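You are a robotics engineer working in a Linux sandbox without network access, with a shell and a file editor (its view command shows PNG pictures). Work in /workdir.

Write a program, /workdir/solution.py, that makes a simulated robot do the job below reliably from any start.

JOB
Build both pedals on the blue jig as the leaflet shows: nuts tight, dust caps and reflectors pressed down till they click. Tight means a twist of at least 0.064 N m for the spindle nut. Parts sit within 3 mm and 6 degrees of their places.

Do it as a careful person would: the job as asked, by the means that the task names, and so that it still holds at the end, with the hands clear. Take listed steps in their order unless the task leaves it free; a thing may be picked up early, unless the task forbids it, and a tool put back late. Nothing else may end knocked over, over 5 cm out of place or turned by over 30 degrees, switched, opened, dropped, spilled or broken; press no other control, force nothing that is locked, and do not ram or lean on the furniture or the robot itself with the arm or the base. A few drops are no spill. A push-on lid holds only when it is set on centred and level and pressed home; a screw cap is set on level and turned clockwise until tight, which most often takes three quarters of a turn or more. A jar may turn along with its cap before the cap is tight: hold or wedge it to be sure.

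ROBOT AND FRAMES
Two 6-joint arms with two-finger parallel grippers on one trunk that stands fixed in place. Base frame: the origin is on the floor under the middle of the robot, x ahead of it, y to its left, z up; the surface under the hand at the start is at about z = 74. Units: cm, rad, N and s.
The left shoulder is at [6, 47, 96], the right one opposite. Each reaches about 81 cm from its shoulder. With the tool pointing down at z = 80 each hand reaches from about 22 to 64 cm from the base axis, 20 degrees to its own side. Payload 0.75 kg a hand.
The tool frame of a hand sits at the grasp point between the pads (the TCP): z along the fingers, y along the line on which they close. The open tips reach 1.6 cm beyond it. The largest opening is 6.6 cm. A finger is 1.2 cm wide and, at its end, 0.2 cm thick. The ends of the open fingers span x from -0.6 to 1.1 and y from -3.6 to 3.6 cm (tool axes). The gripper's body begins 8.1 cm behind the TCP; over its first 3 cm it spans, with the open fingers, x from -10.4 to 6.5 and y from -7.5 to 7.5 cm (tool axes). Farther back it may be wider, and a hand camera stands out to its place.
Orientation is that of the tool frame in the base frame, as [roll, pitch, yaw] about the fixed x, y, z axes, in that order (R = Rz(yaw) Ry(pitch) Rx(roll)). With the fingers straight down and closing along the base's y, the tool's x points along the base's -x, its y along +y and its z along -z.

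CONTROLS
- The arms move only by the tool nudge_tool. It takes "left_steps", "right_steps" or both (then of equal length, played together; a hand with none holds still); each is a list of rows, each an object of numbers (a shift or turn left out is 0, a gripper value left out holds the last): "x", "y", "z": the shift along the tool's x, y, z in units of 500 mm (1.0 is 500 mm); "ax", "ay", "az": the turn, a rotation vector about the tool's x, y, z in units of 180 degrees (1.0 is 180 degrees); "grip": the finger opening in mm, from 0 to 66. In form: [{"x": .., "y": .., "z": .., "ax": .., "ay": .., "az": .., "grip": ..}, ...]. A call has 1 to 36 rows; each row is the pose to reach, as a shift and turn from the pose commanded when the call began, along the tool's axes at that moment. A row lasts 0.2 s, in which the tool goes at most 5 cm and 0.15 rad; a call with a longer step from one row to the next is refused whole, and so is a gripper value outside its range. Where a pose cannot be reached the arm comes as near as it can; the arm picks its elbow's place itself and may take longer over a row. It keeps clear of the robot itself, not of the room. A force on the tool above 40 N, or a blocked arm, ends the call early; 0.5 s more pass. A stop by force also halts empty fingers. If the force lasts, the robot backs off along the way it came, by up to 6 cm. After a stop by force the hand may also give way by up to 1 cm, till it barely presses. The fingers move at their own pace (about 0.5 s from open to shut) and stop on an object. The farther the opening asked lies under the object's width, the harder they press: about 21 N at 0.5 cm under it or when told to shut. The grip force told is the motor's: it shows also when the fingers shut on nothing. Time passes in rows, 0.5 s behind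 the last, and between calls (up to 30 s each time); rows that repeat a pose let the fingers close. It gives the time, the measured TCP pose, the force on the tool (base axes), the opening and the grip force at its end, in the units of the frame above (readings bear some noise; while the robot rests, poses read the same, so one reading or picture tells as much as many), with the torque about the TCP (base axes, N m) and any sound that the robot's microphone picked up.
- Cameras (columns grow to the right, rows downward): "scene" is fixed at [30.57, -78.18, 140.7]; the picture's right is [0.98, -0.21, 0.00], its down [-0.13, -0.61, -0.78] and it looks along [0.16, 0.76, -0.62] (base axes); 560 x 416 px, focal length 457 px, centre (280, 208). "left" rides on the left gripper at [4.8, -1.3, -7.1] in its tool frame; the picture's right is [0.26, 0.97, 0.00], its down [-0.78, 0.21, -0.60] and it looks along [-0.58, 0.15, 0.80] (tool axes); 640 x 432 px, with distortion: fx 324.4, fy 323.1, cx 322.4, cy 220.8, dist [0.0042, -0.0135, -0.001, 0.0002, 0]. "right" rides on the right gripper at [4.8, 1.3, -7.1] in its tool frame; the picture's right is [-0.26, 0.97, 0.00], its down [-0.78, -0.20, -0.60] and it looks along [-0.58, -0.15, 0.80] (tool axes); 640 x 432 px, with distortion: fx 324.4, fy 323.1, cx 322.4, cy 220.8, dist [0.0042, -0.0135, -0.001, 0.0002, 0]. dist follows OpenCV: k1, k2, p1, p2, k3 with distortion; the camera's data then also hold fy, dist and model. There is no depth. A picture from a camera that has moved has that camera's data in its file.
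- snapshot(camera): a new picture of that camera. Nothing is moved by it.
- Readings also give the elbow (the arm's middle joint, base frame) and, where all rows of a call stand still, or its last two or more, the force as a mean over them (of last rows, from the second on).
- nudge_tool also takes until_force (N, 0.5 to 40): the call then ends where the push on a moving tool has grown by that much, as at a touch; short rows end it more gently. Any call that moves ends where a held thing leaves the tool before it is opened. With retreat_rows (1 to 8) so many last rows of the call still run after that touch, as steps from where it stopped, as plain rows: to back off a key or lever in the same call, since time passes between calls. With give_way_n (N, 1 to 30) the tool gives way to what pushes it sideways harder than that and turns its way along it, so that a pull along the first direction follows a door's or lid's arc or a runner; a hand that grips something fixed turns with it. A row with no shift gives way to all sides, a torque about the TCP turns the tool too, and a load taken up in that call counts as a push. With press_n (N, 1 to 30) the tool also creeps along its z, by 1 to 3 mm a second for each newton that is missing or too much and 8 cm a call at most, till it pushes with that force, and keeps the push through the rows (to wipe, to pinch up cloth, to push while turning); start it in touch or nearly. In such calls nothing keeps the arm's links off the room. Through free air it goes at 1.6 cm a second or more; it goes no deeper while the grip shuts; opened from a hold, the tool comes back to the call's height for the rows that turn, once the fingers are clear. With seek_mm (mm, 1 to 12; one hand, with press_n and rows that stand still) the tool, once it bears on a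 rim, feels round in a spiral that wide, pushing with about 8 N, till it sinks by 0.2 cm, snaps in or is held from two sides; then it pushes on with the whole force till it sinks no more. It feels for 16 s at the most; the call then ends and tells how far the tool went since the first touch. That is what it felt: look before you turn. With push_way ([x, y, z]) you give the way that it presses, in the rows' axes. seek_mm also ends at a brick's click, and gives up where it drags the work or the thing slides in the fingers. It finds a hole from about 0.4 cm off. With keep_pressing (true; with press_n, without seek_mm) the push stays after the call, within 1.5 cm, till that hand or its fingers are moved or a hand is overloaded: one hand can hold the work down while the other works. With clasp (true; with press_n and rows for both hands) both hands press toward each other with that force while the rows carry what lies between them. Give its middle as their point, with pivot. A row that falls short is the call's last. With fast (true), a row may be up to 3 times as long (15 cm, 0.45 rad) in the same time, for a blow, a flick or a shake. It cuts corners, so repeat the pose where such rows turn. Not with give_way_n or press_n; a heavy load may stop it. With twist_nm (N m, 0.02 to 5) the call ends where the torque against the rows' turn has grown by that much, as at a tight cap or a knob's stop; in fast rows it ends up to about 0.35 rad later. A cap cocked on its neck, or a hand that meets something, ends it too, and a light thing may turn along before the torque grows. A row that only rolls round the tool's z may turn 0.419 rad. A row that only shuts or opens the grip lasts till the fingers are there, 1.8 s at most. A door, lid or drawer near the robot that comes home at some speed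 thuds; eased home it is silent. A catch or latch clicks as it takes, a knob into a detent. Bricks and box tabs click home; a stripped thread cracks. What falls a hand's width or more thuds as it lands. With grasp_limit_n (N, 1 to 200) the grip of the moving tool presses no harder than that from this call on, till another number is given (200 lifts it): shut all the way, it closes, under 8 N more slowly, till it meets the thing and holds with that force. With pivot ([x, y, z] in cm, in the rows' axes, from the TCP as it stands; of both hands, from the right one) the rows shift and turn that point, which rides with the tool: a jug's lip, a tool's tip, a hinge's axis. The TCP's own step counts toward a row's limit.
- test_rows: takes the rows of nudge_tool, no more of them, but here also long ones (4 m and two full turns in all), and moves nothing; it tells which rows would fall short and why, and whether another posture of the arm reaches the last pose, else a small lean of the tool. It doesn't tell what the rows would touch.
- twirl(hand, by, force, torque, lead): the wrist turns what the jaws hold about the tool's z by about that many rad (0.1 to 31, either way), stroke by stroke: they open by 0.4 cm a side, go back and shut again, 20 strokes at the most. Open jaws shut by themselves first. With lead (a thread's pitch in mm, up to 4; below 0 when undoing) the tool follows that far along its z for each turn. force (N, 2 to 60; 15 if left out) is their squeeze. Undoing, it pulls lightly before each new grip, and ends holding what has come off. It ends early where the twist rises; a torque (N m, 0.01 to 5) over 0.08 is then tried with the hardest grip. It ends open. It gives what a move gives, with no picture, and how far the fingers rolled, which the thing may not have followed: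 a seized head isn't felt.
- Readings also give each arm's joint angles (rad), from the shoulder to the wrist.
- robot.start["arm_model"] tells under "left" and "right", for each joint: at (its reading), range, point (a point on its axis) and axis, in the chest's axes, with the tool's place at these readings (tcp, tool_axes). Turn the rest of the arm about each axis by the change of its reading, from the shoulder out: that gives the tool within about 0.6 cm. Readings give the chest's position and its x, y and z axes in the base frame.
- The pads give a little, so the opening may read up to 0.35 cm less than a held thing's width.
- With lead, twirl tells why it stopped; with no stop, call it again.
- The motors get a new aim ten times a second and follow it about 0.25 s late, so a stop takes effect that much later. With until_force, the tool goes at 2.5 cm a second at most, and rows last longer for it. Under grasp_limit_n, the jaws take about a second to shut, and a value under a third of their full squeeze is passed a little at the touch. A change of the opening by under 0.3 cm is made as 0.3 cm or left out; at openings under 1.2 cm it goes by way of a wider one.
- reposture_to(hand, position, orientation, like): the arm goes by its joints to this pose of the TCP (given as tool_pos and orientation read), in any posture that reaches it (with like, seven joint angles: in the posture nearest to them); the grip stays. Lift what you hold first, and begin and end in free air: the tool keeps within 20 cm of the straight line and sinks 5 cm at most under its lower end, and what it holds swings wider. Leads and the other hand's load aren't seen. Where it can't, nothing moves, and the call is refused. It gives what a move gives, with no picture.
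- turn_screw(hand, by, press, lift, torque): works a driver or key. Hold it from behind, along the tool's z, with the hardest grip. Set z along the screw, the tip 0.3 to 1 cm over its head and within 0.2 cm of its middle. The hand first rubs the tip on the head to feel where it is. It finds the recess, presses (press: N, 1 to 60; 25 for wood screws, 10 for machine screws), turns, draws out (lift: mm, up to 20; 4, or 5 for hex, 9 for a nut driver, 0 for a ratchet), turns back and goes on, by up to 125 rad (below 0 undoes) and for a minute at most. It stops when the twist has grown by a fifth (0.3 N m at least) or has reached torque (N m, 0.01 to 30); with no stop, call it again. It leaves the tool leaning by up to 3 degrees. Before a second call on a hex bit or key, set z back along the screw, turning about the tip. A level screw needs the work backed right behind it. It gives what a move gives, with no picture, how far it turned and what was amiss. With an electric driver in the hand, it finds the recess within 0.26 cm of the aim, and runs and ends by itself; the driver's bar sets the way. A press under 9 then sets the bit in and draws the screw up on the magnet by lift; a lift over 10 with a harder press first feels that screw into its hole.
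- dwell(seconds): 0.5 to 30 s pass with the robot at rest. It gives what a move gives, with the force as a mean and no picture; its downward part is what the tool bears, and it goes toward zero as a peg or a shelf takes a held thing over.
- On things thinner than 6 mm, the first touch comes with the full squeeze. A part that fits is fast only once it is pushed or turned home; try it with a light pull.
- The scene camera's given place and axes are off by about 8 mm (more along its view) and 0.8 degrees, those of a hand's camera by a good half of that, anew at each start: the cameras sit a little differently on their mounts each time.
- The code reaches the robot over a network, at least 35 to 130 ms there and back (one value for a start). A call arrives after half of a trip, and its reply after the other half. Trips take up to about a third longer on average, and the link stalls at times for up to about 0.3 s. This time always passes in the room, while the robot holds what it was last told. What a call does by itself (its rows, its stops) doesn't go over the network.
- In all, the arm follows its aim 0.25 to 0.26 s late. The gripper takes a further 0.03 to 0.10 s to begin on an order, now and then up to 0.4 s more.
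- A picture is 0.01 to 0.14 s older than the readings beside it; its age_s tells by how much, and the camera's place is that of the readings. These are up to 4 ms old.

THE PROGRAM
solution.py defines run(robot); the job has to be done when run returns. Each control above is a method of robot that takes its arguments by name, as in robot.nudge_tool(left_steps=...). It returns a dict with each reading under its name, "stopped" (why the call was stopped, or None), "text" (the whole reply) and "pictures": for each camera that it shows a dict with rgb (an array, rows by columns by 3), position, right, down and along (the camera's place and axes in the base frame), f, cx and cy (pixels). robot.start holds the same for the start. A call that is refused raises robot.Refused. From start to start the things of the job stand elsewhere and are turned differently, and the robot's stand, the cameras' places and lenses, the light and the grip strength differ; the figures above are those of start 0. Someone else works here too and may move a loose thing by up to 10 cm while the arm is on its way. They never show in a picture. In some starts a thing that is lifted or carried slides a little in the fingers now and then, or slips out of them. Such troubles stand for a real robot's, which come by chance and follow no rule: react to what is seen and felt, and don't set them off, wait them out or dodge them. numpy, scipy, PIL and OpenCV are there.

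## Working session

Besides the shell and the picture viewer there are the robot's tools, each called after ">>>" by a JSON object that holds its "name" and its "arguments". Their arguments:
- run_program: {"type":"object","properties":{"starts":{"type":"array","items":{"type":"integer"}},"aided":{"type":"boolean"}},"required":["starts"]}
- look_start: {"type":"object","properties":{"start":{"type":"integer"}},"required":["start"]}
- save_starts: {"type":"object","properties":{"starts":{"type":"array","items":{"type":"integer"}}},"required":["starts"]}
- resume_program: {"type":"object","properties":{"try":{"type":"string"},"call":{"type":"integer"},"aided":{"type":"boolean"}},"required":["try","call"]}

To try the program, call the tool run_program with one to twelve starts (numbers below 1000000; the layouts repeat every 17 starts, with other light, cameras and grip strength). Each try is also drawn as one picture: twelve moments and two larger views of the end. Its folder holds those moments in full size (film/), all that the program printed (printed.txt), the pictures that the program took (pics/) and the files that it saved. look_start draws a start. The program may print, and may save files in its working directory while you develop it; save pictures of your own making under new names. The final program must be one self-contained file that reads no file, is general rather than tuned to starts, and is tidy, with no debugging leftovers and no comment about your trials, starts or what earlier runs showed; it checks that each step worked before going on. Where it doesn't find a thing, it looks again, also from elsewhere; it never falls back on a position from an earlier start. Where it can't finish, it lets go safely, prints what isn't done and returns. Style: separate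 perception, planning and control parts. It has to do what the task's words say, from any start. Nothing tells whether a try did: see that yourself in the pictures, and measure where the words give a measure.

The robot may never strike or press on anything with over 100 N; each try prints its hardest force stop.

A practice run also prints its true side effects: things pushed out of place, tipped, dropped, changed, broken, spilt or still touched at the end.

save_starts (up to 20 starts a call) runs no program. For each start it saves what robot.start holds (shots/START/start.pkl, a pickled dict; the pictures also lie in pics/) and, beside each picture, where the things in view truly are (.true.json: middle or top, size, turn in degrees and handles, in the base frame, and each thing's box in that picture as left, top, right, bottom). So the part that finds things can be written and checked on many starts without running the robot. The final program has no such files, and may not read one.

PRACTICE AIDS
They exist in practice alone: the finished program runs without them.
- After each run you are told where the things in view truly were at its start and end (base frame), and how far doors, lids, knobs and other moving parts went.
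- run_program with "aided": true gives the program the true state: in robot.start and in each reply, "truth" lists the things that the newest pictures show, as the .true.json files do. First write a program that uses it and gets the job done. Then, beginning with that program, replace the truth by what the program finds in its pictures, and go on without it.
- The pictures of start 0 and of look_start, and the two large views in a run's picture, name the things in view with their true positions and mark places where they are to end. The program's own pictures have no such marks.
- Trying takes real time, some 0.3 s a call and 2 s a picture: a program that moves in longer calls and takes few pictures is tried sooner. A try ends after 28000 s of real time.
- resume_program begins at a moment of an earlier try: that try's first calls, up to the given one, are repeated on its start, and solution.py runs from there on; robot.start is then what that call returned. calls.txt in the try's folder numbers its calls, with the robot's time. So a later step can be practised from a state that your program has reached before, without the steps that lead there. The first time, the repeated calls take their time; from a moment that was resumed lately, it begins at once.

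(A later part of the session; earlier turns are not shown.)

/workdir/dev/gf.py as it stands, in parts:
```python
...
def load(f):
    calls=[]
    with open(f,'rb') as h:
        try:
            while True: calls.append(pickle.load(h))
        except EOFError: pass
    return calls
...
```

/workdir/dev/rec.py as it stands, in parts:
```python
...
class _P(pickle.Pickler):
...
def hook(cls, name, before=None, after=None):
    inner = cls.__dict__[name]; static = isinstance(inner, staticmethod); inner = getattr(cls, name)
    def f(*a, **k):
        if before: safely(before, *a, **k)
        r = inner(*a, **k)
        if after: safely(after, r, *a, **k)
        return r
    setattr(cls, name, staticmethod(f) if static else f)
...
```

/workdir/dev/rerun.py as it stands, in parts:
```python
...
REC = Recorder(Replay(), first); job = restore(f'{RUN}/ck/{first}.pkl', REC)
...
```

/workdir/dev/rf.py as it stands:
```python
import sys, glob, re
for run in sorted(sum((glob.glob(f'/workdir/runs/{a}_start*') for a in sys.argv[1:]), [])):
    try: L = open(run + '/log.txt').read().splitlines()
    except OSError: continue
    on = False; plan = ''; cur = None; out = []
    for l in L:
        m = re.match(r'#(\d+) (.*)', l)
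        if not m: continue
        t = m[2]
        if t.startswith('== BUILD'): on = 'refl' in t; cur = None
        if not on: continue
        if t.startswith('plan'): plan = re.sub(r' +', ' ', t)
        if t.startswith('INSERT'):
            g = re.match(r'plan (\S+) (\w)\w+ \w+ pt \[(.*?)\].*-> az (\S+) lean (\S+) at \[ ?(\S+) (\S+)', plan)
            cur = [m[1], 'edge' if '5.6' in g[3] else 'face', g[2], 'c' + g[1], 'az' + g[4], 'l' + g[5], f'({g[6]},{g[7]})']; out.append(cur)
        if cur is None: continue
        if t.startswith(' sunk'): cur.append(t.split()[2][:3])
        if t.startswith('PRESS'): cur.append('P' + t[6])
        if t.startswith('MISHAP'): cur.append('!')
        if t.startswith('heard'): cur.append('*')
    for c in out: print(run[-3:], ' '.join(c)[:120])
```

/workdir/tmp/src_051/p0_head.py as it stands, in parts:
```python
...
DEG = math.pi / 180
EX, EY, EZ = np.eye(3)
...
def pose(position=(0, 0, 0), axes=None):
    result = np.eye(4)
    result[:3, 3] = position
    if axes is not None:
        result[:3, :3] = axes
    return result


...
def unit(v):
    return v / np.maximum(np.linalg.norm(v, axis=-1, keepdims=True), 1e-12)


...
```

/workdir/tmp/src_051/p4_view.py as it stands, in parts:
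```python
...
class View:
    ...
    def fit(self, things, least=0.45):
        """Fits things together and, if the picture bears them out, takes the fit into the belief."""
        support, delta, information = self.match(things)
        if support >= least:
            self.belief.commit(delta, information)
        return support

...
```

```bash
cd /workdir; python dev/rf.py 051 | cut -c1-260; cat dev/fe.py; grep -n "'reflector'" src/p7_plan.py; grep -n "^Fit\|^FITS" -B3 -A14 src/p7_plan.py | head -60
```

```text
166 1116 face l c0.7 az-55 l29 (57.2,10.1) 8.1 6.0 Pl *
166 1169 face l c0.4 az-52 l29 (50.2,5.) 8.1 8.0 8.0 7.7 6.0 Pl *
166 1242 face r c0.9 az57 l29 (57.1,-8.7) 6.0 Pr *
166 1294 face r c0.4 az55 l30 (50.,-3.8) 8.0 5.9 Pr *
167 1140 face l c1.3 az8 l28 (53.,7.7) 8.2 8.4 6.2 Pl *
167 1211 face l c0.8 az-58 l29 (50.1,1.4) 6.1 Pl *
167 1265 face r c0.4 az47 l29 (57.,-13.3) 6.0 Pr *
167 1315 face r c0.8 az48 l24 (50.9,-7.1) 6.0 Pr *
168 1290 face l c2.1 az4 l41 (53.9,3.3) 5.9 Pl *
168 1335 face l c0.3 az5 l35 (53.4,12.) 6.0 Pl *
168 1395 face r c0.8 az17 l34 (52.5,-1.9) 8.2 7.8 6.1 Pr *
168 1463 face r c1.1 az24 l23 (55.4,-9.9) 6.1 Pr *
169 1284 face l c1.2 az-44 l23 (57.1,11.1) 7.9 6.1 5.8 5.7 6.0 6.0 5.9 5.9 6.0 6.0 5.9 5.8 5.6 5.3 5.4 * !
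169 1481 face l c1.2 az-45 l22 (51.1,5.) 5.9 Pl *
169 1557 face r c0.6 az37 l29 (51.7,-2.2) 7.9 6.0 Pr *
169 1625 face r c1.2 az36 l23 (56.6,-9.3) 8.1 6.0 Pr *
170 1256 face l c1.4 az-28 l23 (51.8,4.) 6.0 Pl *
170 1312 face l c0.9 az-27 l23 (55.6,11.6) 8.2 7.9 8.0 6.0 Pl *
170 1396 face r c0.5 az44 l29 (56.3,-9.3) 8.1 7.7 6.0 Pr *
170 1458 face r c0.6 az47 l28 (50.4,-3.) 5.9 Pr *
171 1243 face l c0.3 az11 l34 (53.1,12.) 5.9 Pl *
171 1305 face l c0.5 az-20 l35 (52.5,3.9) 7.8 8.1 7.9 7.6 8.0 7.8 6.0 Pl *
171 1390 face r c0.8 az-15 l29 (52.9,-9.7) 8.4 8.2 8.2 6.0 Pr *
171 1464 face r c0.7 az41 l29 (51.3,-2.6) 5.9 Pr *
172 1248 face l c0.4 az-63 l29 (50.,6.2) 8.1 6.1 Pl *
172 1305 face l c0.5 az-56 l37 (57.3,10.5) 5.8 Pl *
172 1355 face r c1.1 az59 l29 (57.5,-8.3) 6.0 Pr *
172 1414 face r c1.4 az59 l22 (50.2,-3.7) 6.1 Pr *
173 1362 face l c0.4 az-23 l35 (55.2,7.3) 6.1 Pl *
173 1415 face l c1.0 az-23 l35 (51.8,-0.6) 6.1 Pl *
173 1475 face r c0.3 az-13 l32 (52.7,-14.5) 8.1 8.2 8.1 8.1 8.1 8.0 8.1 6.0 Pr *
173 1552 face r c2.0 az2 l29 (53.9,-6.) 6.0 Pr *
174 1309 face l c1.0 az-43 l24 (57.2,11.) 5.7 Pl *
174 1365 face l c1.3 az-41 l22 (51.4,4.6) 5.8 Pl *
174 1431 face r c0.7 az22 l34 (52.5,-1.9) 5.9 Pr *
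174 1493 face r c0.5 az23 l28 (55.6,-9.9) 5.9 Pr *
175 1352 face l c0.8 az-23 l29 (52.2,3.5) 6.1 Pl *
175 1408 face l c0.5 az-22 l28 (55.3,11.5) 8.2 6.0 Pl *
175 1467 face r c0.4 az-12 l35 (52.6,-10.3) 5.9 Pr *
175 1525 face r c0.8 az17 l34 (52.4,-2.1) 6.1 Pr *
176 1517 face l c1.1 az-39 l22 (56.1,11.5) 8.2 5.9 Pl *
176 1573 face l c0.4 az-41 l30 (50.6,4.8) 8.1 7.8 6.1 Pl *
177 1340 face l c0.9 az-21 l28 (52.4,3.6) 6.0 Pl *
177 1390 face l c0.4 az-22 l29 (55.6,11.7) 7.6 6.0 5.8 5.7 5.7 5.7 5.7 5.7 5.6 5.7 5.5 * !
177 1578 face r c0.5 az26 l35 (52.3,-2.5) 8.1 7.7 6.0 Pr *
177 1649 face r c0.5 az31 l29 (56.2,-10.1) 8.0 8.1 7.8 5.9 5.8 5.4 5.9 5.7 5.5 5.4 5.5 5.4 5.3 5.4 5.3 !
"""fe.py RUN start call [n]: feels of one insertion"""
import sys, re
run, s, c = sys.argv[1:4]; n = int(sys.argv[4]) if len(sys.argv) > 4 else 10; on = False; out = []
for l in open(f'/workdir/runs/{run}_start{s}/log.txt'):
    m = re.match(r'#(\d+) (.*)', l)
    if not m: continue
    if int(m[1]) >= int(c) and m[2].startswith('INSERT'):
        if on: break
        on = True
    if not on: continue
    if m[2].startswith('  track refl'): tr = re.sub(r'[\[\]\(\),]|array|track reflector', '', m[2]); tr = re.sub(' +', ' ', tr)
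    if m[2].startswith('  track body'): b = ' '.join(m[2].split()[-4:])
    if m[2].startswith(' feel'): out.append('#' + m[1] + re.sub(' +', ' ', m[2][5:]) + ' |' + tr + ' | ' + b)
    if m[2].startswith(('MISHAP', 'heard', 'confirms')): out.append('#' + m[1] + ' ' + m[2])
    if m[2].startswith(('MISHAP', 'PRESS')): break
print('==', s); print('\n'.join(out if len(out) <= n + 3 else out[:n] + ['...'] + out[-3:]))
58:    'reflector': (grasps((0, 0, 3.2), 0.42, 2.4, 0.6, (24, 30, 36, 42, 48), (90,))
83:    'reflector': Fit(FRAME_TOP, 6.6, 6.0, 2.6, 0.35, 33, 30)}
87:SNAPS = {'cap': Snap(11.1, 56), 'reflector': Snap(2.4, 40)}
70-# The heights of a part's foot where it meets what takes it, where it is surely in, where it is let go
71-# and where it then rests; how far off centre it may be; the lean that shows the work best, and the
72-# cost of leaning the other way.
73:Fit = collections.namedtuple('Fit', 'entry deep release seat snug lean other_way')
74:FITS = {
75-    'spindle': Fit(1.9, 0.45, 0.05, 0.0, 0.3, 35, 4),
76-    'seal': Fit(SPINDLE_LENGTH, 4.0, 2.9, 2.35, 0.4, 33, 4),
77-    'inner bearing': Fit(SPINDLE_LENGTH, 4.2, 3.15, 2.65, 0.4, 33, 4),
78-    'body': Fit(SPINDLE_LENGTH, 2.98, 2.7, 2.65, 0.4, 36, 1),
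79-    'outer bearing': Fit(SPINDLE_LENGTH, 12.3, 11.85, 10.97, 0.15, -33, 12),
80-    'washer': Fit(SPINDLE_LENGTH, 12.3, 11.95, 11.45, 0.15, -33, 12),
81-    'nut': Fit(SPINDLE_LENGTH, 12.75, 11.9, 12.45, 0.1, -33, 12),
82-    'cap': Fit(SPINDLE_LENGTH, 11.36, 10.9, 11.25, 0.1, -33, 3),
83-    'reflector': Fit(FRAME_TOP, 6.6, 6.0, 2.6, 0.35, 33, 30)}
84-
85-# The parts that click: the height of their foot once they have, and the hardest push to give them.
86-Snap = collections.namedtuple('Snap', 'home force')
87-SNAPS = {'cap': Snap(11.1, 56), 'reflector': Snap(2.4, 40)}
88-
```

```bash
cd /workdir; awk -F'[# ]' '$2>=1284 && $2<=1365' runs/051_start169/log.txt | grep -v "track body\|  look" | sed 's/array(//g; s/  */ /g' | cut -c1-130 | head -n 130
```

```text
#1284 track reflector 0.63/132 ([1.52, 0.03, 4.04]), [-114.27, -115.17, 23.62]))
#1284 plan 1.2 left final pt [0. 0. 3.2] skew 0 way 0 az -18 lean 24 at [48.8 38.4 82.2] -> az -44 lean 23 at [57.1 11.1 88.5]
#1284 INSERT left
#1286 WATCH right off 5 elev 24 apart 10.1 clear 8.7 az 60 lean 29 at [44.4 -4.1 96.7]
#1287 track reflector 0.58/143 ([1.52, 0.01, 4.01]), [-114.98, -114.97, 22.95]))
#1288 track reflector 0.83/59 ([1.52, 0.02, 3.99]), [-113.94, -113.65, 24.99]))
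#1290 track reflector 0.54/141 ([ 1.55, -0.01, 4.03]), [-113.52, -113.39, 24.52]))
#1291 track reflector 0.94/56 ([1.53, 0.01, 3.98]), [-113.69, -113.34, 24.91]))
#1293 track reflector 0.47/157 ([ 1.55, -0.01, 4.02]), [-113.47, -113.32, 24.47]))
#1294 track reflector 0.92/50 ([ 1.57, -0.01, 4.07]), [-113.74, -113.29, 24.4 ]))
#1294 feel [-0.2 2.45] h 8.51 up 0.01 F [ 1.3 -0.6 0.8]
#1297 sunk to 7.93 F [-2.7 4.1 5.6]
#1298 track reflector 0.63/140 ([1.53, 0.04, 4.01]), [-113.77, -114.1 , 25.27]))
#1299 track reflector 0.69/26 ([1.7 , 0.04, 3.93]), [-114.87, -114.95, 23.82]))
#1299 feel [3.54 5.41] h 8.14 up 0.02 F [-2.7 4.1 5.6]
#1304 sunk to 6.13 F [ 2.2 -1. 2. ]
#1305 track reflector 0.62/118 ([1.64, 0. , 3.85]), [-115.02, -115.06, 23.05]))
#1306 track reflector 0.00/0 ([1.64, 0. , 3.85]), [-115. , -115.07, 23.05]))
#1306 feel [6.47 5.68] h 5.82 up 0.04 F [ 2.2 -1. 2. ]
#1309 sunk to 5.85 F [-1.1 2.7 1.1]
#1310 track reflector 0.59/112 ([1.64, 0.01, 3.85]), [-115.09, -115.2 , 23.08]))
#1311 track reflector 0.00/0 ([1.64, 0.01, 3.85]), [-115.08, -115.2 , 23.07]))
#1311 feel [6.39 6.06] h 5.50 up 0.07 F [-1.1 2.7 1.1]
#1313 sunk to 5.79 F [0.1 1.5 2.3]
#1314 track reflector 0.55/113 ([1.63, 0.01, 3.84]), [-115.26, -115.36, 22.88]))
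#1315 track reflector 0.00/0 ([1.63, 0.01, 3.85]), [-115.25, -115.38, 22.87]))
#1315 feel [6.41 6.05] h 5.48 up 0.05 F [0.1 1.5 2.3]
#1317 sunk to 6.01 F [-2.9 3.3 0.8]
#1318 track reflector 0.56/113 ([1.63, 0.01, 3.84]), [-115.32, -115.39, 22.79]))
#1319 track reflector 0.00/0 ([1.62, 0.01, 3.84]), [-115.3 , -115.42, 22.78]))
#1319 feel [6.58 6.09] h 5.63 up 0.04 F [-2.9 3.3 0.8]
#1321 sunk to 6.07 F [ 2.3 -0.6 1.3]
#1322 track reflector 0.66/113 ([1.64, 0.02, 3.84]), [-115.07, -115.24, 23.16]))
#1323 track reflector 0.78/16 ([1.5 , 0.02, 4.01]), [-114.25, -114.44, 24.52]))
#1323 feel [8.3 3.57] h 5.63 up 0.04 F [ 2.3 -0.6 1.3]
#1325 sunk to 5.95 F [-5.8 4.4 0.1]
#1326 track reflector 0.69/107 ([1.4 , 0.1 , 4.06]), [-115.64, -115.94, 22.96]))
#1327 track reflector 0.70/17 ([1.48, 0.1 , 4.01]), [-114.64, -114.98, 24.45]))
#1327 feel [8.7 4.7] h 5.62 up 0.02 F [-5.8 4.4 0.1]
#1329 sunk to 5.99 F [-5.3 5.6 -0.7]
#1330 track reflector 0.61/97 ([1.35, 0.08, 4.06]), [-116.01, -116.38, 22.36]))
#1331 track reflector 0.72/18 ([1.46, 0.08, 3.99]), [-114.37, -114.71, 24.85]))
#1331 feel [7.72 6. ] h 5.67 up 0.02 F [-5.3 5.6 -0.7]
#1333 sunk to 6.08 F [ 8.3 -3.6 -0.9]
#1334 track reflector 0.66/103 ([1.35, 0.08, 4.1 ]), [-115.86, -115.95, 22.22]))
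#1335 track reflector 0.78/17 ([1.49, 0.07, 3.98]), [-114.55, -114.61, 24.13]))
#1335 feel [7.2 6.64] h 5.70 up 0.03 F [ 8.3 -3.6 -0.9]
#1337 sunk to 6.01 F [-4.2 4. 1. ]
#1338 track reflector 0.63/106 ([1.4 , 0.1 , 4.06]), [-115.79, -116.07, 22.71]))
#1339 track reflector 0.72/18 ([1.54, 0.09, 4. ]), [-113.95, -114.27, 25.45]))
#1339 feel [7.24 6.26] h 5.63 up 0.02 F [-4.2 4. 1. ]
#1341 sunk to 5.98 F [ 7. -3.4 -2.3]
#1342 track reflector 0.64/110 ([1.45, 0.1 , 4.09]), [-115.12, -115.27, 23.56]))
#1343 track reflector 0.74/20 ([1.48, 0.09, 3.99]), [-114.38, -114.56, 24.54]))
#1343 feel [7.22 6.76] h 5.67 up 0.03 F [ 7. -3.4 -2.3]
#1345 sunk to 5.81 F [0.2 1.3 2.2]
#1346 track reflector 0.61/101 ([1.38, 0.09, 4.09]), [-115.69, -115.93, 22.79]))
#1347 track reflector 0.75/16 ([1.51, 0.09, 4.07]), [-114.32, -114.64, 24.86]))
#1347 feel [7.68 5.55] h 5.37 up 0.03 F [0.2 1.3 2.2]
#1349 sunk to 5.66 F [ 8.9 -4.1 -0.2]
#1350 track reflector 0.67/106 ([1.4 , 0.11, 4.11]), [-115.45, -115.64, 23.17]))
#1351 track reflector 0.76/17 ([1.5 , 0.1 , 3.99]), [-114.39, -114.57, 24.68]))
#1351 feel [8.05 5.62] h 5.40 up 0.02 F [ 8.9 -4.1 -0.2]
#1353 sunk to 5.38 F [1. 2.2 4.9]
#1354 track reflector 0.63/134 ([1.46, 0.03, 4.09]), [-115. , -115.05, 22.92]))
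#1355 track reflector 0.77/17 ([1.48, 0.03, 4.02]), [-114.43, -114.45, 23.75]))
#1355 feel [7.95 4.86] h 5.26 up -0.01 F [1. 2.2 4.9]
#1357 sunk to 5.47 F [0.2 1.4 2.4]
#1358 track reflector 0.57/126 ([1.39, 0.02, 4.09]), [-115.45, -115.42, 21.91]))
#1359 track reflector 0.78/17 ([1.41, 0.02, 4.08]), [-114.56, -114.52, 23.29]))
#1359 feel [8.54 4.37] h 5.21 up 0.01 F [0.2 1.4 2.4]
#1361 heard thud
#1361 grip 1.6 gap 1.55 N 0.2 Fz -0.2 tz -0.01
#1363 confirms False reflector ['refle 0.28/27'] presence 0.10
#1365 confirms False reflector ['refle 0.34/24'] presence 0.08
#1365 MISHAP the reflector is not in its place
#1365 PRINT Mishap: the reflector is not in its place.
#1365 == BUILD the left pedal's reflector t=2039 cpu=483
```

```bash
cd /workdir; python dev/fe.py 051 169 1284 5; python dev/fe.py 051 177 1390 6; python dev/fe.py 051 177 1649 8; grep -h WATCH runs/051_start1{69,77}/log.txt; python dev/vs.py 051_start169 4 3 1293:250,130,160,160 1298:250,130,160,160 1305:250,130,160,160 1322:250,130,160,160 1294:240,130,160,160 1299:240,130,160,160 1306:240,130,160,160 1323:240,130,160,160
```

```text
== 169
#1294 [-0.2 2.45] h 8.51 up 0.01 F [ 1.3 -0.6 0.8] | 0.92/50 1.57 -0.01 4.07 -113.74 -113.29 24.4  | tilt 0 yaw 46
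#1299 [3.54 5.41] h 8.14 up 0.02 F [-2.7 4.1 5.6] | 0.69/26 1.7 0.04 3.93 -114.87 -114.95 23.82 | tilt 2 yaw 43
#1306 [6.47 5.68] h 5.82 up 0.04 F [ 2.2 -1. 2. ] | 0.00/0 1.64 0. 3.85 -115. -115.07 23.05 | tilt 4 yaw 38
#1311 [6.39 6.06] h 5.50 up 0.07 F [-1.1 2.7 1.1] | 0.00/0 1.64 0.01 3.85 -115.08 -115.2 23.07 | tilt 4 yaw 36
#1315 [6.41 6.05] h 5.48 up 0.05 F [0.1 1.5 2.3] | 0.00/0 1.63 0.01 3.85 -115.25 -115.38 22.87 | tilt 3 yaw 35
...
#1363 confirms False reflector ['refle 0.28/27'] presence 0.10
#1365 confirms False reflector ['refle 0.34/24'] presence 0.08
#1365 MISHAP the reflector is not in its place
== 177
#1400 [0.39 2.2 ] h 8.32 up 0.01 F [ 2.1 -0.3 1.9] | 0.91/38 1.94 0. 3.97 -109.99 -109.87 29.09 | tilt 0 yaw -113
#1404 [6.07 5.97] h 7.40 up -0.03 F [ 2.4 1.8 10.5] | 0.16/16 1.85 0.05 3.85 -110.32 -110.37 29.93 | tilt 1 yaw -117
#1409 [6.4 6.56] h 5.49 up 0.07 F [2. 1.1 2.5] | 0.74/17 1.71 0.05 3.94 -111.39 -111.47 28.4  | tilt 4 yaw -117
#1413 [5.65 7.44] h 5.53 up 0.03 F [ 4.8 -1.3 0.3] | 0.75/19 1.71 0.05 3.88 -111.11 -111.19 28.75 | tilt 4 yaw -116
#1417 [4.62 7.49] h 5.40 up 0.05 F [1.1 3. 4.8] | 0.76/18 1.7 0.04 3.9 -111.14 -111.16 28.55 | tilt 3 yaw -115
#1421 [4.77 7.6 ] h 5.40 up 0.04 F [-0.9 2.9 5.4] | 0.74/18 1.68 0.04 3.91 -111.16 -111.13 28.36 | tilt 3 yaw -114
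...
#1449 confirms False reflector ['refle 0.10/27'] presence 0.08
#1451 confirms False reflector ['refle 0.11/26'] presence 0.10
#1451 MISHAP the reflector is not in its place
== 177
#1659 [-1.13 4.69] h 8.96 up 0.01 F [0.2 0.2 2.5] | 0.93/56 2. -0.1 4.02 -109.85 -109.41 28.52 | tilt 0 yaw 121
#1664 [-1.09 3.4 ] h 8.31 up 0.08 F [ 0.2 -0.2 4.4] | 0.92/42 1.96 -0.09 4.01 -109.84 -109.4 28.53 | tilt 4 yaw 123
#1669 [1.58 0.53] h 8.24 up 0.07 F [2.8 0.6 5.2] | 0.93/43 1.95 -0.05 4.01 -109.95 -110.13 29.19 | tilt 3 yaw 122
#1675 [-2.11 -6.56] h 7.25 up 0.05 F [-0.1 -2.5 5.4] | 0.74/23 2.65 -0.09 4.51 -109.26 -109.26 29.3  | tilt 3 yaw 124
#1683 [ 9.75 -4.91] h 5.69 up 0.05 F [-0.4 0.5 2. ] | 0.57/44 2.33 -0.09 4.67 -110.09 -109.86 28.46 | tilt 3 yaw 123
#1688 [ 4.2 -7.49] h 5.56 up 0.05 F [-1.6 -1.7 0.3] | 0.78/26 2.29 -0.05 4.61 -110.12 -110.29 29.12 | tilt 4 yaw 123
#1692 [ 3.8 -8.27] h 5.84 up 0.04 F [-5. -4.4 0.8] | 0.79/34 1.89 -0.04 4.04 -109.64 -110.75 29.01 | tilt 4 yaw 123
#1697 [ 5.37 -7.72] h 5.49 up 0.05 F [ 1.6 -1.4 2. ] | 0.88/29 1.9 -0.03 4.09 -110.53 -110.95 29.52 | tilt 4 yaw 124
...
#1733 confirms False reflector ['refle 0.20/34'] presence 0.15
#1735 confirms False reflector ['refle 0.02/22'] presence 0.07
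#1735 MISHAP the reflector is not in its place
#1286 WATCH right  off 5 elev 24 apart 10.1 clear 8.7 az 60 lean 29 at [44.4 -4.1 96.7]
#1483 WATCH right  off 5 elev 34 apart 8.6 clear 6.7 az 59 lean 21 at [39.6 -8.8 99.7]
#1559 WATCH left  off 7 elev 33 apart 10.6 clear 7.4 az -71 lean 21 at [43.7 14.3 99.5]
#1627 WATCH left  off 4 elev 25 apart 10.2 clear 8.0 az -60 lean 29 at [44.   6.2 96.7]
#1342 WATCH right  off 4 elev 34 apart 9.4 clear 6.7 az 84 lean 21 at [ 47.4 -13.6  99.4]
#1392 WATCH right  off 6 elev 26 apart 10.1 clear 7.5 az 72 lean 29 at [46.6 -5.6 96.7]
#1580 WATCH left  off 3 elev 33 apart 9.9 clear 6.7 az -73 lean 20 at [43.9 14.  99.2]
#1651 WATCH left  off 2 elev 25 apart 10.8 clear 8.6 az -72 lean 29 at [47.6  7.5 96.6]
```

View /workdir/tmp/a.png

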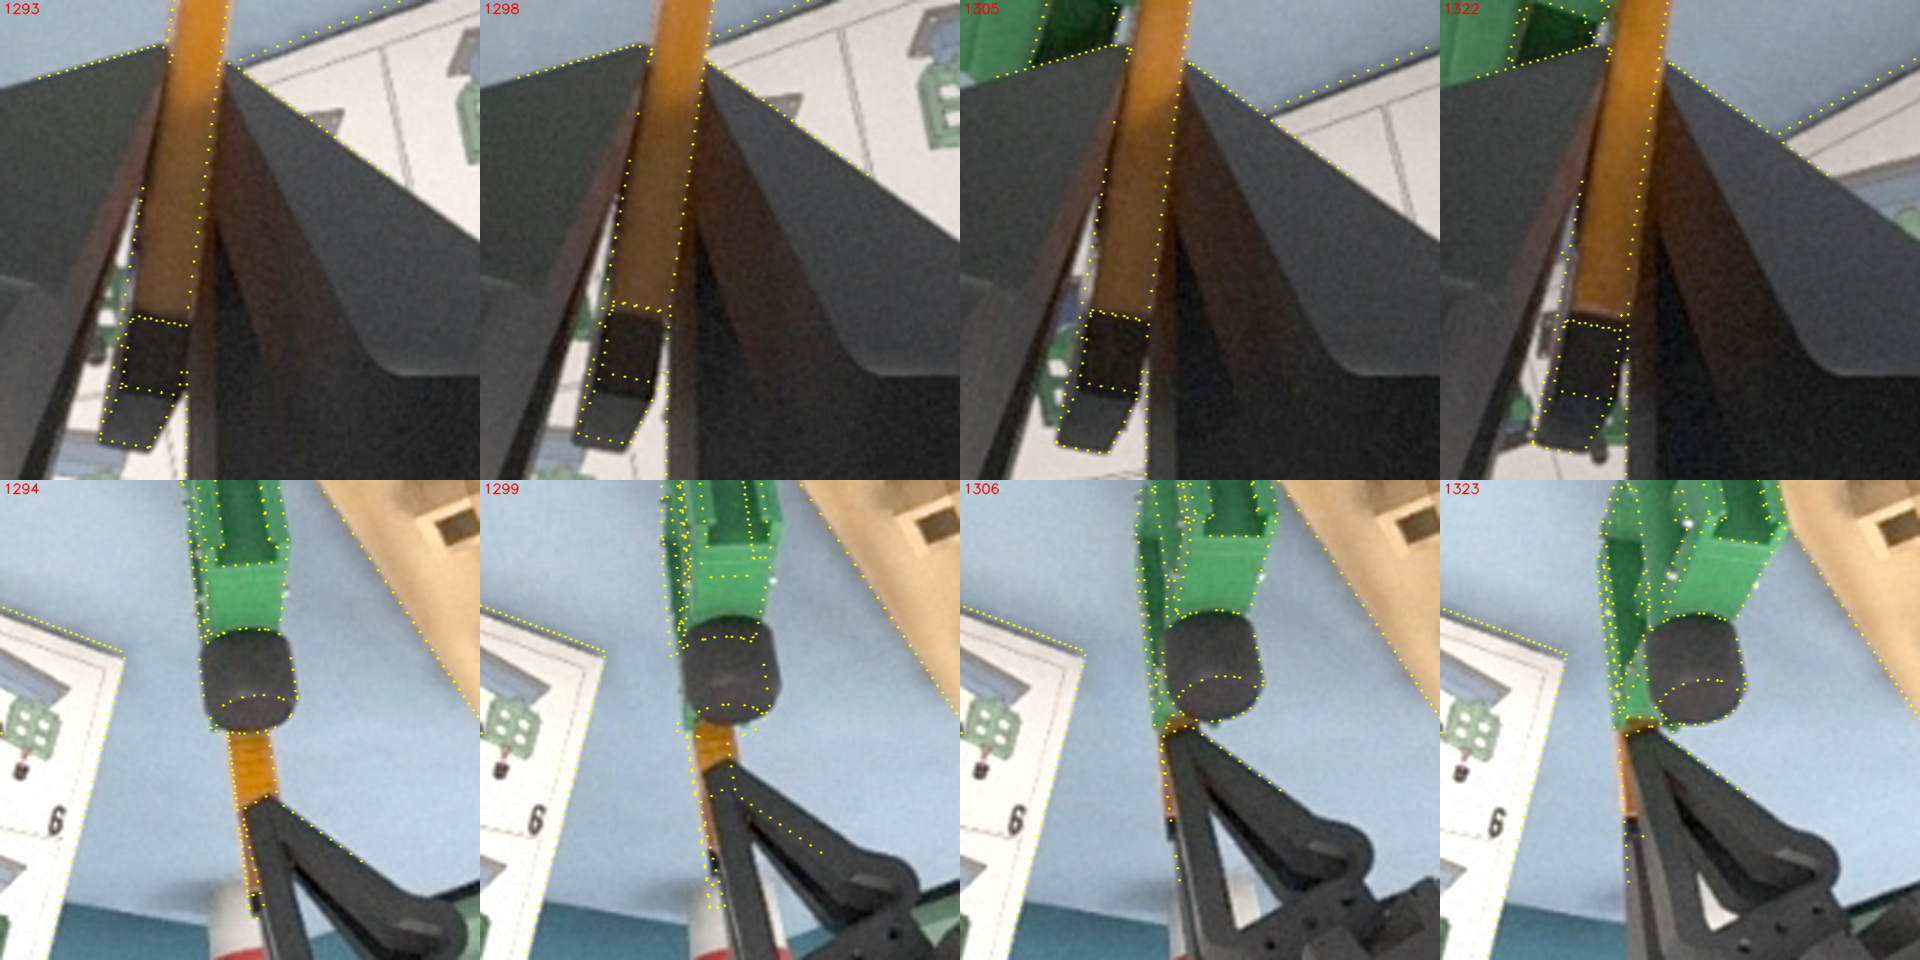

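```bash
cd /workdir; cat src/p8_arm.py; head -30 dev/rp.py; head -40 dev/rerun.py
```

```text
# ======================================================================================
# Control: moving one soft arm
# ======================================================================================

class Arm:
    """Moves a hand. Every joint trails its command by its sag and friction, so the command leads it by that much."""

    STIFFNESS = np.array([60.0, 260.0, 285.0, 77.0, 120.0, 10.0])

    def __init__(self, robot, hand):
        self.robot, self.hand, self.kinematics = robot, hand, hand.kinematics
        self.command = hand.read_pose
        self.heading = np.zeros(6)
        self.learned = {-1: np.zeros(6), 1: np.zeros(6)}
        self.reply, self.clicks = {}, 0

    def _band(self, q, heading):
        """The lead at which each joint starts to move in its heading; for a heading of 0, its sag."""
        _, points, lines = self.kinematics.forward(q)
        centres = np.array([points[2] / 2, (points[2] + points[3]) / 2, points[3] + 8 * self.kinematics.sign * lines[5]])
        shoulder = np.sum(np.cross(centres, -EZ) @ lines[1]) * 0.088
        elbow = np.sum(np.cross(centres[1:] - points[2], -EZ) @ lines[2]) * 0.088
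        sag = np.array([0, -2.4 - 2.25 * shoulder, -1.6 * elbow, 0, -3.5, 0]) / 1000
        friction = np.array([3, 6.5 + abs(shoulder), 6, 0.5, 0.7, 1]) / 1000
        ahead, back = (1 + heading) / 2, (1 - heading) / 2
        return sag + heading * friction + ahead * self.learned[1] + back * self.learned[-1]

    def _send(self, commands, grip, options):
        """Plays joint commands as rows; tells whether the call ran to its end."""
        poses = [self.command]
        for q in commands:
            last, target = poses[-1], shifted(self.kinematics.forward(q)[0], self.hand.shoulder)
            count = max(1, math.ceil(steps_between(last, target, 4.8, 0.145)))
            poses += [blend(last, target, (k + 1) / count) for k in range(count)]
        for first in range(1, len(poses), 36):
            rows = []
            for target in poses[first:first + 36]:
                local = inverse(self.command) @ target
                values = np.concatenate([local[:3, 3] / 50, turn_vector(local[:3, :3]) / math.pi])
                rows.append(dict(zip(('x', 'y', 'z', 'ax', 'ay', 'az'), map(float, values))))
                if grip is not None:
                    rows[-1]['grip'] = float(np.clip(10 * grip, 0, 66))
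            self._take(self.robot.nudge_tool(**{self.hand.name + '_steps': rows}, **options), target)
            if self.reply['stopped'] or any('out of reach' in key for key in self.reply):
                self._take_up_command()
                return False
        return True

    def _take(self, reply, command):
        self.reply, self.command = reply, command
        self.clicks += any(word in str(reply.get('heard')) for word in ('snap', 'click'))
        self.hand.read(reply)

    def _take_up_command(self):
        """After a call that ended early the command is unknown, so it is set anew where the arm stands."""
        self.heading, self.command = np.zeros(6), self.hand.latest
        q = self.hand.joints + self._band(self.hand.joints, self.heading)
        target = shifted(self.kinematics.forward(q)[0], self.hand.shoulder)
        with contextlib.suppress(self.robot.Refused):
            self._take(self.robot.reposture_to(
                hand=self.hand.name, position=target[:3, 3].tolist(), like=np.insert(q, 2, 0.0).tolist(),
                orientation=Rotation.from_matrix(target[:3, :3]).as_euler('xyz').tolist()), target)

    def follow(self, path, grip=None, rest=1, free=True, **options):
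        """Takes the joints through a path of readings; in free air it learns from where they end."""
        start = previous = self.hand.joints
        commands = []
        for q in path:
            self.heading = np.where(np.abs(q - previous) > 2e-4, np.sign(q - previous), self.heading)
            commands.append(q + self._band(q, self.heading))
            previous = q
        done = self._send(commands + commands[-1:] * rest, grip, options)
        if done and free:
            miss = np.clip(previous - self.hand.joints, -0.01, 0.01) * ((self.hand.joints - start) * self.heading > 0.01)
            for way in (-1, 1):
                self.learned[way] += np.where(self.heading == way, miss * [0.1, 0.3, 0.1, 0.03, 0.05, 0.03], 0)
        return done

    @property
    def commanded(self):
        return self.kinematics.solve(shifted(self.command, -self.hand.shoulder))

    def move(self, target, step=2.5, **options):
        return self.follow(straight(self.hand, self.hand.tool.pose, target, step), **options)

    def grip(self, opening, rows=1, **options):
        """Opens or shuts the fingers while the arm keeps its command."""
        return self._send([self.commanded] * rows, opening, options)

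    def wait(self):
        self._take(self.robot.dwell(seconds=0.5), self.command)

    def edge(self, point, across, down=0.0):
        """One small step of a point of the tool, on top of the command. Waist and wrist take it across,
        since they have little friction; the whole arm takes it down."""
        q, command = self.hand.joints, self.commanded
        jacobian, shares = self.kinematics.jacobian(q, point), np.array([1, 0, 0.15, 0.4, 1, 0])
        columns = jacobian[:2] * shares
        step = columns.T @ np.linalg.solve(columns @ columns.T + np.eye(2), across) * shares
        if down:
            sink = np.linalg.solve(jacobian.T @ jacobian + 0.002 * np.eye(6), -down * jacobian[2])
            self.heading = np.sign(sink)
            slack = (self._band(q, self.heading) - (command - q))[1] * self.heading[1]
            step += sink + np.eye(6)[1] * max(slack - 0.004, 0) * self.heading[1]
        return self._send([command + step], None, {})

    def push(self, tool, point, way, forces):
        """With the tool about at a pose, pushes a point of it one way with each of some forces in turn."""
        q = self.hand.joints_for(tool)
        torques = way @ self.kinematics.jacobian(q, point)[:3] / 100
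        self.heading = np.sign(torques)
        return self._send([q + self._band(q, self.heading) + torques * force / self.STIFFNESS for force in forces], None, {})


"""rp.py RUN_startK [from_ck]: replays a run with its own code and dumps every single-part fit to tmp/fits/RUN/N_k.pkl"""
import sys, os, glob, pickle, copy, cv2
RUN = '/workdir/runs/' + sys.argv[1]; out = '/workdir/tmp/fits/' + sys.argv[1]; os.makedirs(out, exist_ok=True); os.chdir(out)
exec(compile(open(RUN + '/solution.py').read(), 'solution.py', 'exec'))
calls = {}; f = open(RUN + '/calls.pkl', 'rb')
while True:
    try: c = pickle.load(f); calls[c[0]] = c
    except EOFError: break
pngs = sorted((p for p in glob.glob(RUN + '/pics/*.png') if not os.path.basename(p).startswith('000')), key=lambda p: int(os.path.basename(p).split('_')[0]))
shots = dict(zip([n for n, c in calls.items() if c[1] == 'snapshot'], pngs))
class Refused(Exception): pass
class Replay:
    Refused, start = Refused, None
    def __getattr__(s, name):
        if name.startswith('__'): raise AttributeError(name)
        def call(**kw):
            n = REC.count + 1
            if n not in calls: raise Halt
            if calls[n][1] != name:
                if name == 'reposture_to': raise Refused
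                builtins.print('diverged at', n, name, calls[n][1]); raise Halt
            r = copy.deepcopy(calls[n][3])
            for p in r['pictures'].values(): p['rgb'] = cv2.imread(shots[n])[..., ::-1].copy()
            return r
        return call
first = int(sys.argv[2]) if len(sys.argv) > 2 else min(int(os.path.basename(p)[:-4]) for p in glob.glob(RUN + '/ck/*.pkl'))
REC = Recorder(Replay(), first); job = restore(f'{RUN}/ck/{first}.pkl', REC)
draw = checkpoint = lambda *a: None
instrument(); depth = [0]; k = [0]
def wrap_(cls, name, pick):
"""re.py RUN_startK ck last extra.py [-src]: replays a run from a checkpoint up to a call, with extra code; -src takes the present source"""
import sys, os, glob, pickle, copy, cv2
RUN = '/workdir/runs/' + sys.argv[1]; EXTRA = open(sys.argv[4]).read(); os.makedirs('/workdir/tmp/re', exist_ok=True); os.chdir('/workdir/tmp/re')
if os.path.exists('log.txt'): os.remove('log.txt')
exec(compile(''.join(open(f).read() for f in sorted(glob.glob('/workdir/src/p*.py')) + ['/workdir/dev/rec.py']) if '-src' in sys.argv else open(RUN + '/solution.py').read(), 'solution.py', 'exec'))
calls = {}; f = open(RUN + '/calls.pkl', 'rb')
while True:
    try: c = pickle.load(f); calls[c[0]] = c
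    except EOFError: break
pngs = sorted((p for p in glob.glob(RUN + '/pics/*.png') if not os.path.basename(p).startswith('000')), key=lambda p: int(os.path.basename(p).split('_')[0]))
shots = dict(zip([n for n, c in calls.items() if c[1] == 'snapshot'], pngs))
class Refused(Exception): pass
class Replay:
    Refused, start = Refused, None
    def __getattr__(s, name):
        if name.startswith('__'): raise AttributeError(name)
        def call(**kw):
            n = REC.count + 1
            if n not in calls or n > int(sys.argv[3]): raise Halt
            if calls[n][1] != name:
                if name == 'reposture_to': raise Refused
                builtins.print('diverged at', n, name, calls[n][1]); raise Halt
            r = copy.deepcopy(calls[n][3])
            for p in r['pictures'].values(): p['rgb'] = cv2.imread(shots[n])[..., ::-1].copy()
            return r
        return call
first = max(k for k in (int(os.path.basename(p)[:-4]) for p in glob.glob(RUN + '/ck/*.pkl')) if k <= int(sys.argv[2]))
REC = Recorder(Replay(), first); job = restore(f'{RUN}/ck/{first}.pkl', REC)
checkpoint = lambda *a: None
instrument(); P = builtins.print
exec(EXTRA)
try: job.work()
except Halt: pass
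```

```bash
cd /workdir; cat > tmp/x1.py <<'EOF'
cur = {}
def setp(w, place, goal): cur.update(w=w, place=place, ax=None)
hook(Worker, 'insert', before=setp)
def state(tag):
    w, place = cur.get('w'), cur.get('place')
    if not w or not w.load or place.kind != 'reflector': return
    seat = place.pedal.seat.pose
    mouth = place.pose(place.fit.entry)[:3, 3]
    if cur['ax'] is None:
        o = unit((mouth - seat[:3, 3]) * [1, 1, 0]); cur['ax'] = np.array([o, np.cross(EZ, o), EZ]); cur['o'] = mouth; cur['r'] = w.hand.latest[:3, 3].copy(); cur['c'] = w.arm.command[:3, 3].copy()
    A = cur['ax']; f = lambda v: np.round(A @ v * 10, 1)
    P('#%d %-6s foot %s mouth %s sway %s | tilt %s | read %s cmd %s F %s' % (REC.count, tag, f(w.load.position - cur['o']), f(mouth - cur['o']), np.round(A @ place.pedal.sway.pose[:3, 2] / DEG, 1)[:2], np.round(A @ w.load.axis / DEG, 1)[:2], f(w.hand.latest[:3, 3] - cur['r']), f(w.arm.command[:3, 3] - cur['c']), np.round(A @ w.hand.force, 1)))
hook(Worker, 'move', after=lambda r, *a, **k: state('move'))
hook(Worker, 'look', after=lambda r, w, *a, **k: state('look ' + ('H' if w.load else 'w')))
EOF
(OMP_NUM_THREADS=1 python dev/rerun.py 051_start169 1266 1306 tmp/x1.py > tmp/o1.txt 2>&1 & OMP_NUM_THREADS=1 python dev/rerun.py 051_start177 1373 1409 tmp/x1.py > tmp/o2.txt 2>&1; wait); OMP_NUM_THREADS=1 python dev/rerun.py 051_start177 1634 1683 tmp/x1.py > tmp/o3.txt 2>&1; sed 's/  */ /g' tmp/o1.txt; echo;  sed 's/  */ /g' tmp/o2.txt; echo;  sed 's/  */ /g' tmp/o3.txt
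```

```text
#1288 look w foot [ 0.5 2. 19.6] mouth [0. 0. 0.] sway [-0.3 -0.1] | tilt [0. 0.8] | read [0. 0. 0.] cmd [0. 0. 0.] F [-0.2 -0.4 1.8]
#1288 look H foot [ 0.6 2.1 19.9] mouth [-0. -0. 0.] sway [-0.3 -0.1] | tilt [-0.1 -1.2] | read [0. 0. 0.] cmd [0. 0. 0.] F [-0.2 -0.4 1.8]
#1289 move foot [ 0.1 0.7 10.1] mouth [-0. -0. 0.] sway [-0.3 -0.1] | tilt [-0.1 -0. ] | read [ 0.7 -0.6 -11.3] cmd [ 0.6 -1.5 10.3] F [ 1.4 -8.5 -0.2]
#1291 look w foot [0.7 0.6 9.5] mouth [ 0.1 0.1 -0.1] sway [-0.2 -0.1] | tilt [ 0.4 -0.2] | read [ 0.7 -0.6 -11.3] cmd [ 0.6 -1.5 10.3] F [ 1.4 -8.5 -0.2]
#1291 look H foot [ 0.8 0.7 10.1] mouth [ 0.1 0.1 -0.1] sway [-0.2 -0.1] | tilt [ 0.1 -0.2] | read [ 0.7 -0.6 -11.3] cmd [ 0.6 -1.5 10.3] F [ 1.4 -8.5 -0.2]
#1292 move foot [0.9 1.9 3. ] mouth [ 0.1 0.1 -0.1] sway [-0.2 -0.1] | tilt [ 0.1 -0. ] | read [ 1.4 0.7 -18.5] cmd [ 0.8 0. -14.6] F [ 0.5 -1.3 0.8]
#1294 look w foot [1.8 1.6 2.4] mouth [ 0.2 -0.2 -0.1] sway [-0.2 -0.1] | tilt [ 0.3 -0. ] | read [ 1.4 0.7 -18.5] cmd [ 0.8 0. -14.6] F [ 0.5 -1.3 0.8]
#1294 look H foot [1.8 1.6 1.9] mouth [ 0.2 -0.2 -0.1] sway [-0.2 -0.1] | tilt [0.3 0.1] | read [ 1.4 0.7 -18.5] cmd [ 0.8 0. -14.6] F [ 0.5 -1.3 0.8]
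#1295 move foot [ 2.1 -0.1 -1.9] mouth [ 0.1 -0.2 -0.1] sway [-0.2 -0.1] | tilt [-0. 0.3] | read [ 2.7 -1.3 -22.5] cmd [ 0.3 -4.6 -18.3] F [-1.9 6.3 0.5]
#1296 move foot [ 3.2 -2.2 -2.7] mouth [ 0.1 -0.2 -0.1] sway [-0.2 -0.1] | tilt [-0.3 0.6] | read [ 3.5 -3.1 -23.3] cmd [ 0.3 -4.6 -21.3] F [-0.5 5.7 1.3]
#1297 move foot [ 8.4 -4.1 -3.9] mouth [ 0.1 -0.2 -0.1] sway [-0.2 -0.1] | tilt [-0.7 1. ] | read [ 8.5 -4.7 -24.4] cmd [ -0.2 -1.8 -28.7] F [1. 4.8 5.6]
#1299 look w foot [10. -4.9 -3.4] mouth [ 3.6 -4.2 -1.5] sway [ 1.8 -1.1] | tilt [-1.6 1.1] | read [ 8.5 -4.7 -24.4] cmd [ -0.2 -1.8 -28.7] F [1. 4.8 5.6]
#1299 look H foot [ 9.9 -3. -3.4] mouth [ 3.6 -4.2 -1.5] sway [ 1.8 -1.1] | tilt [-1.6 2.7] | read [ 8.5 -4.7 -24.4] cmd [ -0.2 -1.8 -28.7] F [1. 4.8 5.6]
#1300 move foot [-0.2 -3.9 2.4] mouth [-0.1 -2.4 -0. ] sway [-0.2 -0.1] | tilt [-0.4 -0.1] | read [ 0.1 -8.5 -18.9] cmd [ -3.7 -9.3 -12.2] F [-0.2 6.4 -0.3]
#1301 move foot [-0.2 -5. -4. ] mouth [-0.1 -2.4 -0. ] sway [-0.2 -0.1] | tilt [-0.5 0.3] | read [ 0.1 -9.3 -25.3] cmd [ -3.8 -8. -24.9] F [ 1.3 -1.4 2.2]
#1302 move foot [ 0.1 -4.7 -9.2] mouth [-0.1 -2.4 -0. ] sway [-0.2 -0.1] | tilt [-0.4 0.3] | read [ 0.4 -9. -30.5] cmd [ -3.8 -8. -27.9] F [ 1.4 -2.3 1. ]
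#1303 move foot [ 0.5 -5.5 -17.5] mouth [-0.1 -2.4 -0. ] sway [-0.2 -0.1] | tilt [-0.4 0.3] | read [ 0.9 -9.8 -38.7] cmd [ -3.8 -7.9 -39.9] F [2. 0.4 1.6]
#1304 move foot [ 0.6 -5.4 -21.9] mouth [-0.1 -2.4 -0. ] sway [-0.2 -0.1] | tilt [-0.4 0.3] | read [ 1. -9.7 -43.1] cmd [ -3.8 -7.9 -41.2] F [ 0.8 -2.3 2. ]
#1306 look w foot [ 0.9 -6.2 -21.5] mouth [-7.3 -5.2 2.8] sway [-3.9 0.1] | tilt [-0. 0.8] | read [ 1. -9.7 -43.1] cmd [ -3.8 -7.9 -41.2] F [ 0.8 -2.3 2. ]
#1306 look H foot [ 0.9 -6.2 -21.5] mouth [-7.3 -5.2 2.8] sway [-3.9 0.1] | tilt [-0. 0.8] | read [ 1. -9.7 -43.1] cmd [ -3.8 -7.9 -41.2] F [ 0.8 -2.3 2. ]

diverged at 1375 nudge_tool snapshot

diverged at 1636 nudge_tool snapshot
```

```bash
cd /workdir; awk -F'[# ]' '$2>=1073 && $2<=1125' runs/051_start176/log.txt | grep -v "track body\|  look" | sed 's/array(//g; s/  */ /g' | cut -c1-150 | head -n 50; ls runs/051_start176/v | sort -n | awk -F. '$1>=1074 && $1<=1112 && $2=="jpg"{printf $1" "}'; python dev/vs.py 051_start176 4 3 1076:240,130,160,160 1085:240,130,160,160 1094:240,130,160,160 1098:240,130,160,160 1103:240,130,160,160 1156:240,130,160,160 1405:240,130,160,160 1471:240,130,160,160
```

```text
#1073 == BUILD the right pedal's cap t=1658 cpu=367
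#1073 plan 7.1 right final pt [0. 0. 1.5] skew 0 way 0 az 17 lean -36 at [ 50.4 -10.9 76.6] -> az 20 lean -38 at [52.9 -5.9 88.8]
#1074 INSPECT right
#1076 spot True cap free [ 51.2 -10.5 75.3] tilt 23 yaw 136 [(1076, 'cap 0.59/93')]
#1076 plan 7.2 right final pt [0. 0. 1.5] skew 0 way 0 az 10 lean -29 at [ 50.5 -10.8 76.7] -> az 65 lean -38 at [53.4 -6.4 88.8]
#1076 PICK right
#1078 track cap 0.53/114 cap free [ 51.2 -10.5 75.3] tilt 24 yaw 136
#1080 track cap 0.44/134 cap free [ 51.2 -10.5 75.3] tilt 24 yaw 137
#1084 settled [-0.33 -0.02 -1.02] F [-2.1 -2.2 1.1]
#1085 track cap 0.60/182 cap free [ 51.3 -10.3 75.3] tilt 25 yaw 132
#1091 settled [-1.22 -1.03 -1.82] F [-3.6 -2.4 1.9]
#1092 grip 0 gap 2.46 N 21.5 Fz 1.7 tz 0.0
#1094 track cap 0.60/156 ([-0.76, -0.01, 2.13]), [-33.97, 135.1 , -12.95]))
#1094 plan 2.7 right final pt [0. 0. 1.5] skew 0 way 0 az 14 lean -28 at [ 50.5 -10.5 79.5] -> az 69 lean -41 at [53.4 -6.4 88.6]
#1094 INSERT right
#1097 track cap 0.65/159 ([-0.37, 0.03, 1.8 ]), [-35.78, 138.01, -13.79]))
#1099 track cap 0.77/178 ([-0.36, 0.03, 1.79]), [-36.1 , 138.35, -13.81]))
#1101 track cap 0.72/180 ([-0.35, 0.04, 1.78]), [-36.24, 138.62, -13.94]))
#1101 feel [-1.72 -1.19] h 13.16 up 0.02 F [-3.6 -3.3 2.5]
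#1102 sunk to 13.16 F [-4.1 -3.8 8.2]
#1103 track cap 0.71/174 ([-0.34, 0.04, 1.77]), [-36.32, 138.59, -13.99]))
#1103 feel [-1.15 -0.56] h 13.17 up 0.02 F [-4.1 -3.8 8.2]
#1106 sunk to 13.15 F [2. 1.4 9.2]
#1107 track cap 0.70/170 ([-0.34, 0.04, 1.76]), [-36.34, 138.38, -13.96]))
#1107 feel [3.24 0.24] h 13.21 up 0.00 F [2. 1.4 9.2]
#1109 sunk to 13.18 F [1.5 0.6 5.5]
#1110 track cap 0.71/170 ([-0.34, 0.05, 1.76]), [-36.47, 138.38, -14.04]))
#1110 feel [0.21 1.64] h 13.19 up 0.01 F [1.5 0.6 5.5]
#1112 sunk to 13.15 F [-2.6 -1.4 4.4]
#1113 track cap 0.71/161 ([-0.34, 0.05, 1.76]), [-36.65, 138.48, -14.17]))
#1113 feel [-0.41 0.11] h 13.16 up 0.01 F [-2.6 -1.4 4.4]
#1115 sunk to 13.15 F [-1.6 0.1 5.2]
#1116 track cap 0.71/177 ([-0.34, 0.05, 1.76]), [-36.62, 138.54, -14.11]))
#1116 feel [-0.03 0.34] h 13.14 up 0.02 F [-1.6 0.1 5.2]
#1118 sunk to 13.14 F [-0.1 0.7 4.1]
#1119 track cap 0.70/182 ([-0.33, 0.05, 1.76]), [-36.6 , 138.53, -14.09]))
#1119 feel [ 0.85 -0.37] h 13.17 up 0.01 F [-0.1 0.7 4.1]
#1122 sunk to 13.17 F [0.6 0.2 5.8]
#1123 track cap 0.65/166 ([-0.33, 0.05, 1.75]), [-36.55, 138.41, -14.14]))
#1123 feel [0.78 1.04] h 13.17 up 0.01 F [0.6 0.2 5.8]
#1125 sunk to 13.15 F [3.8 1.7 7.7]
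1076 1078 1080 1085 1094 1097 1099 1101 1103 1107 1110 
```

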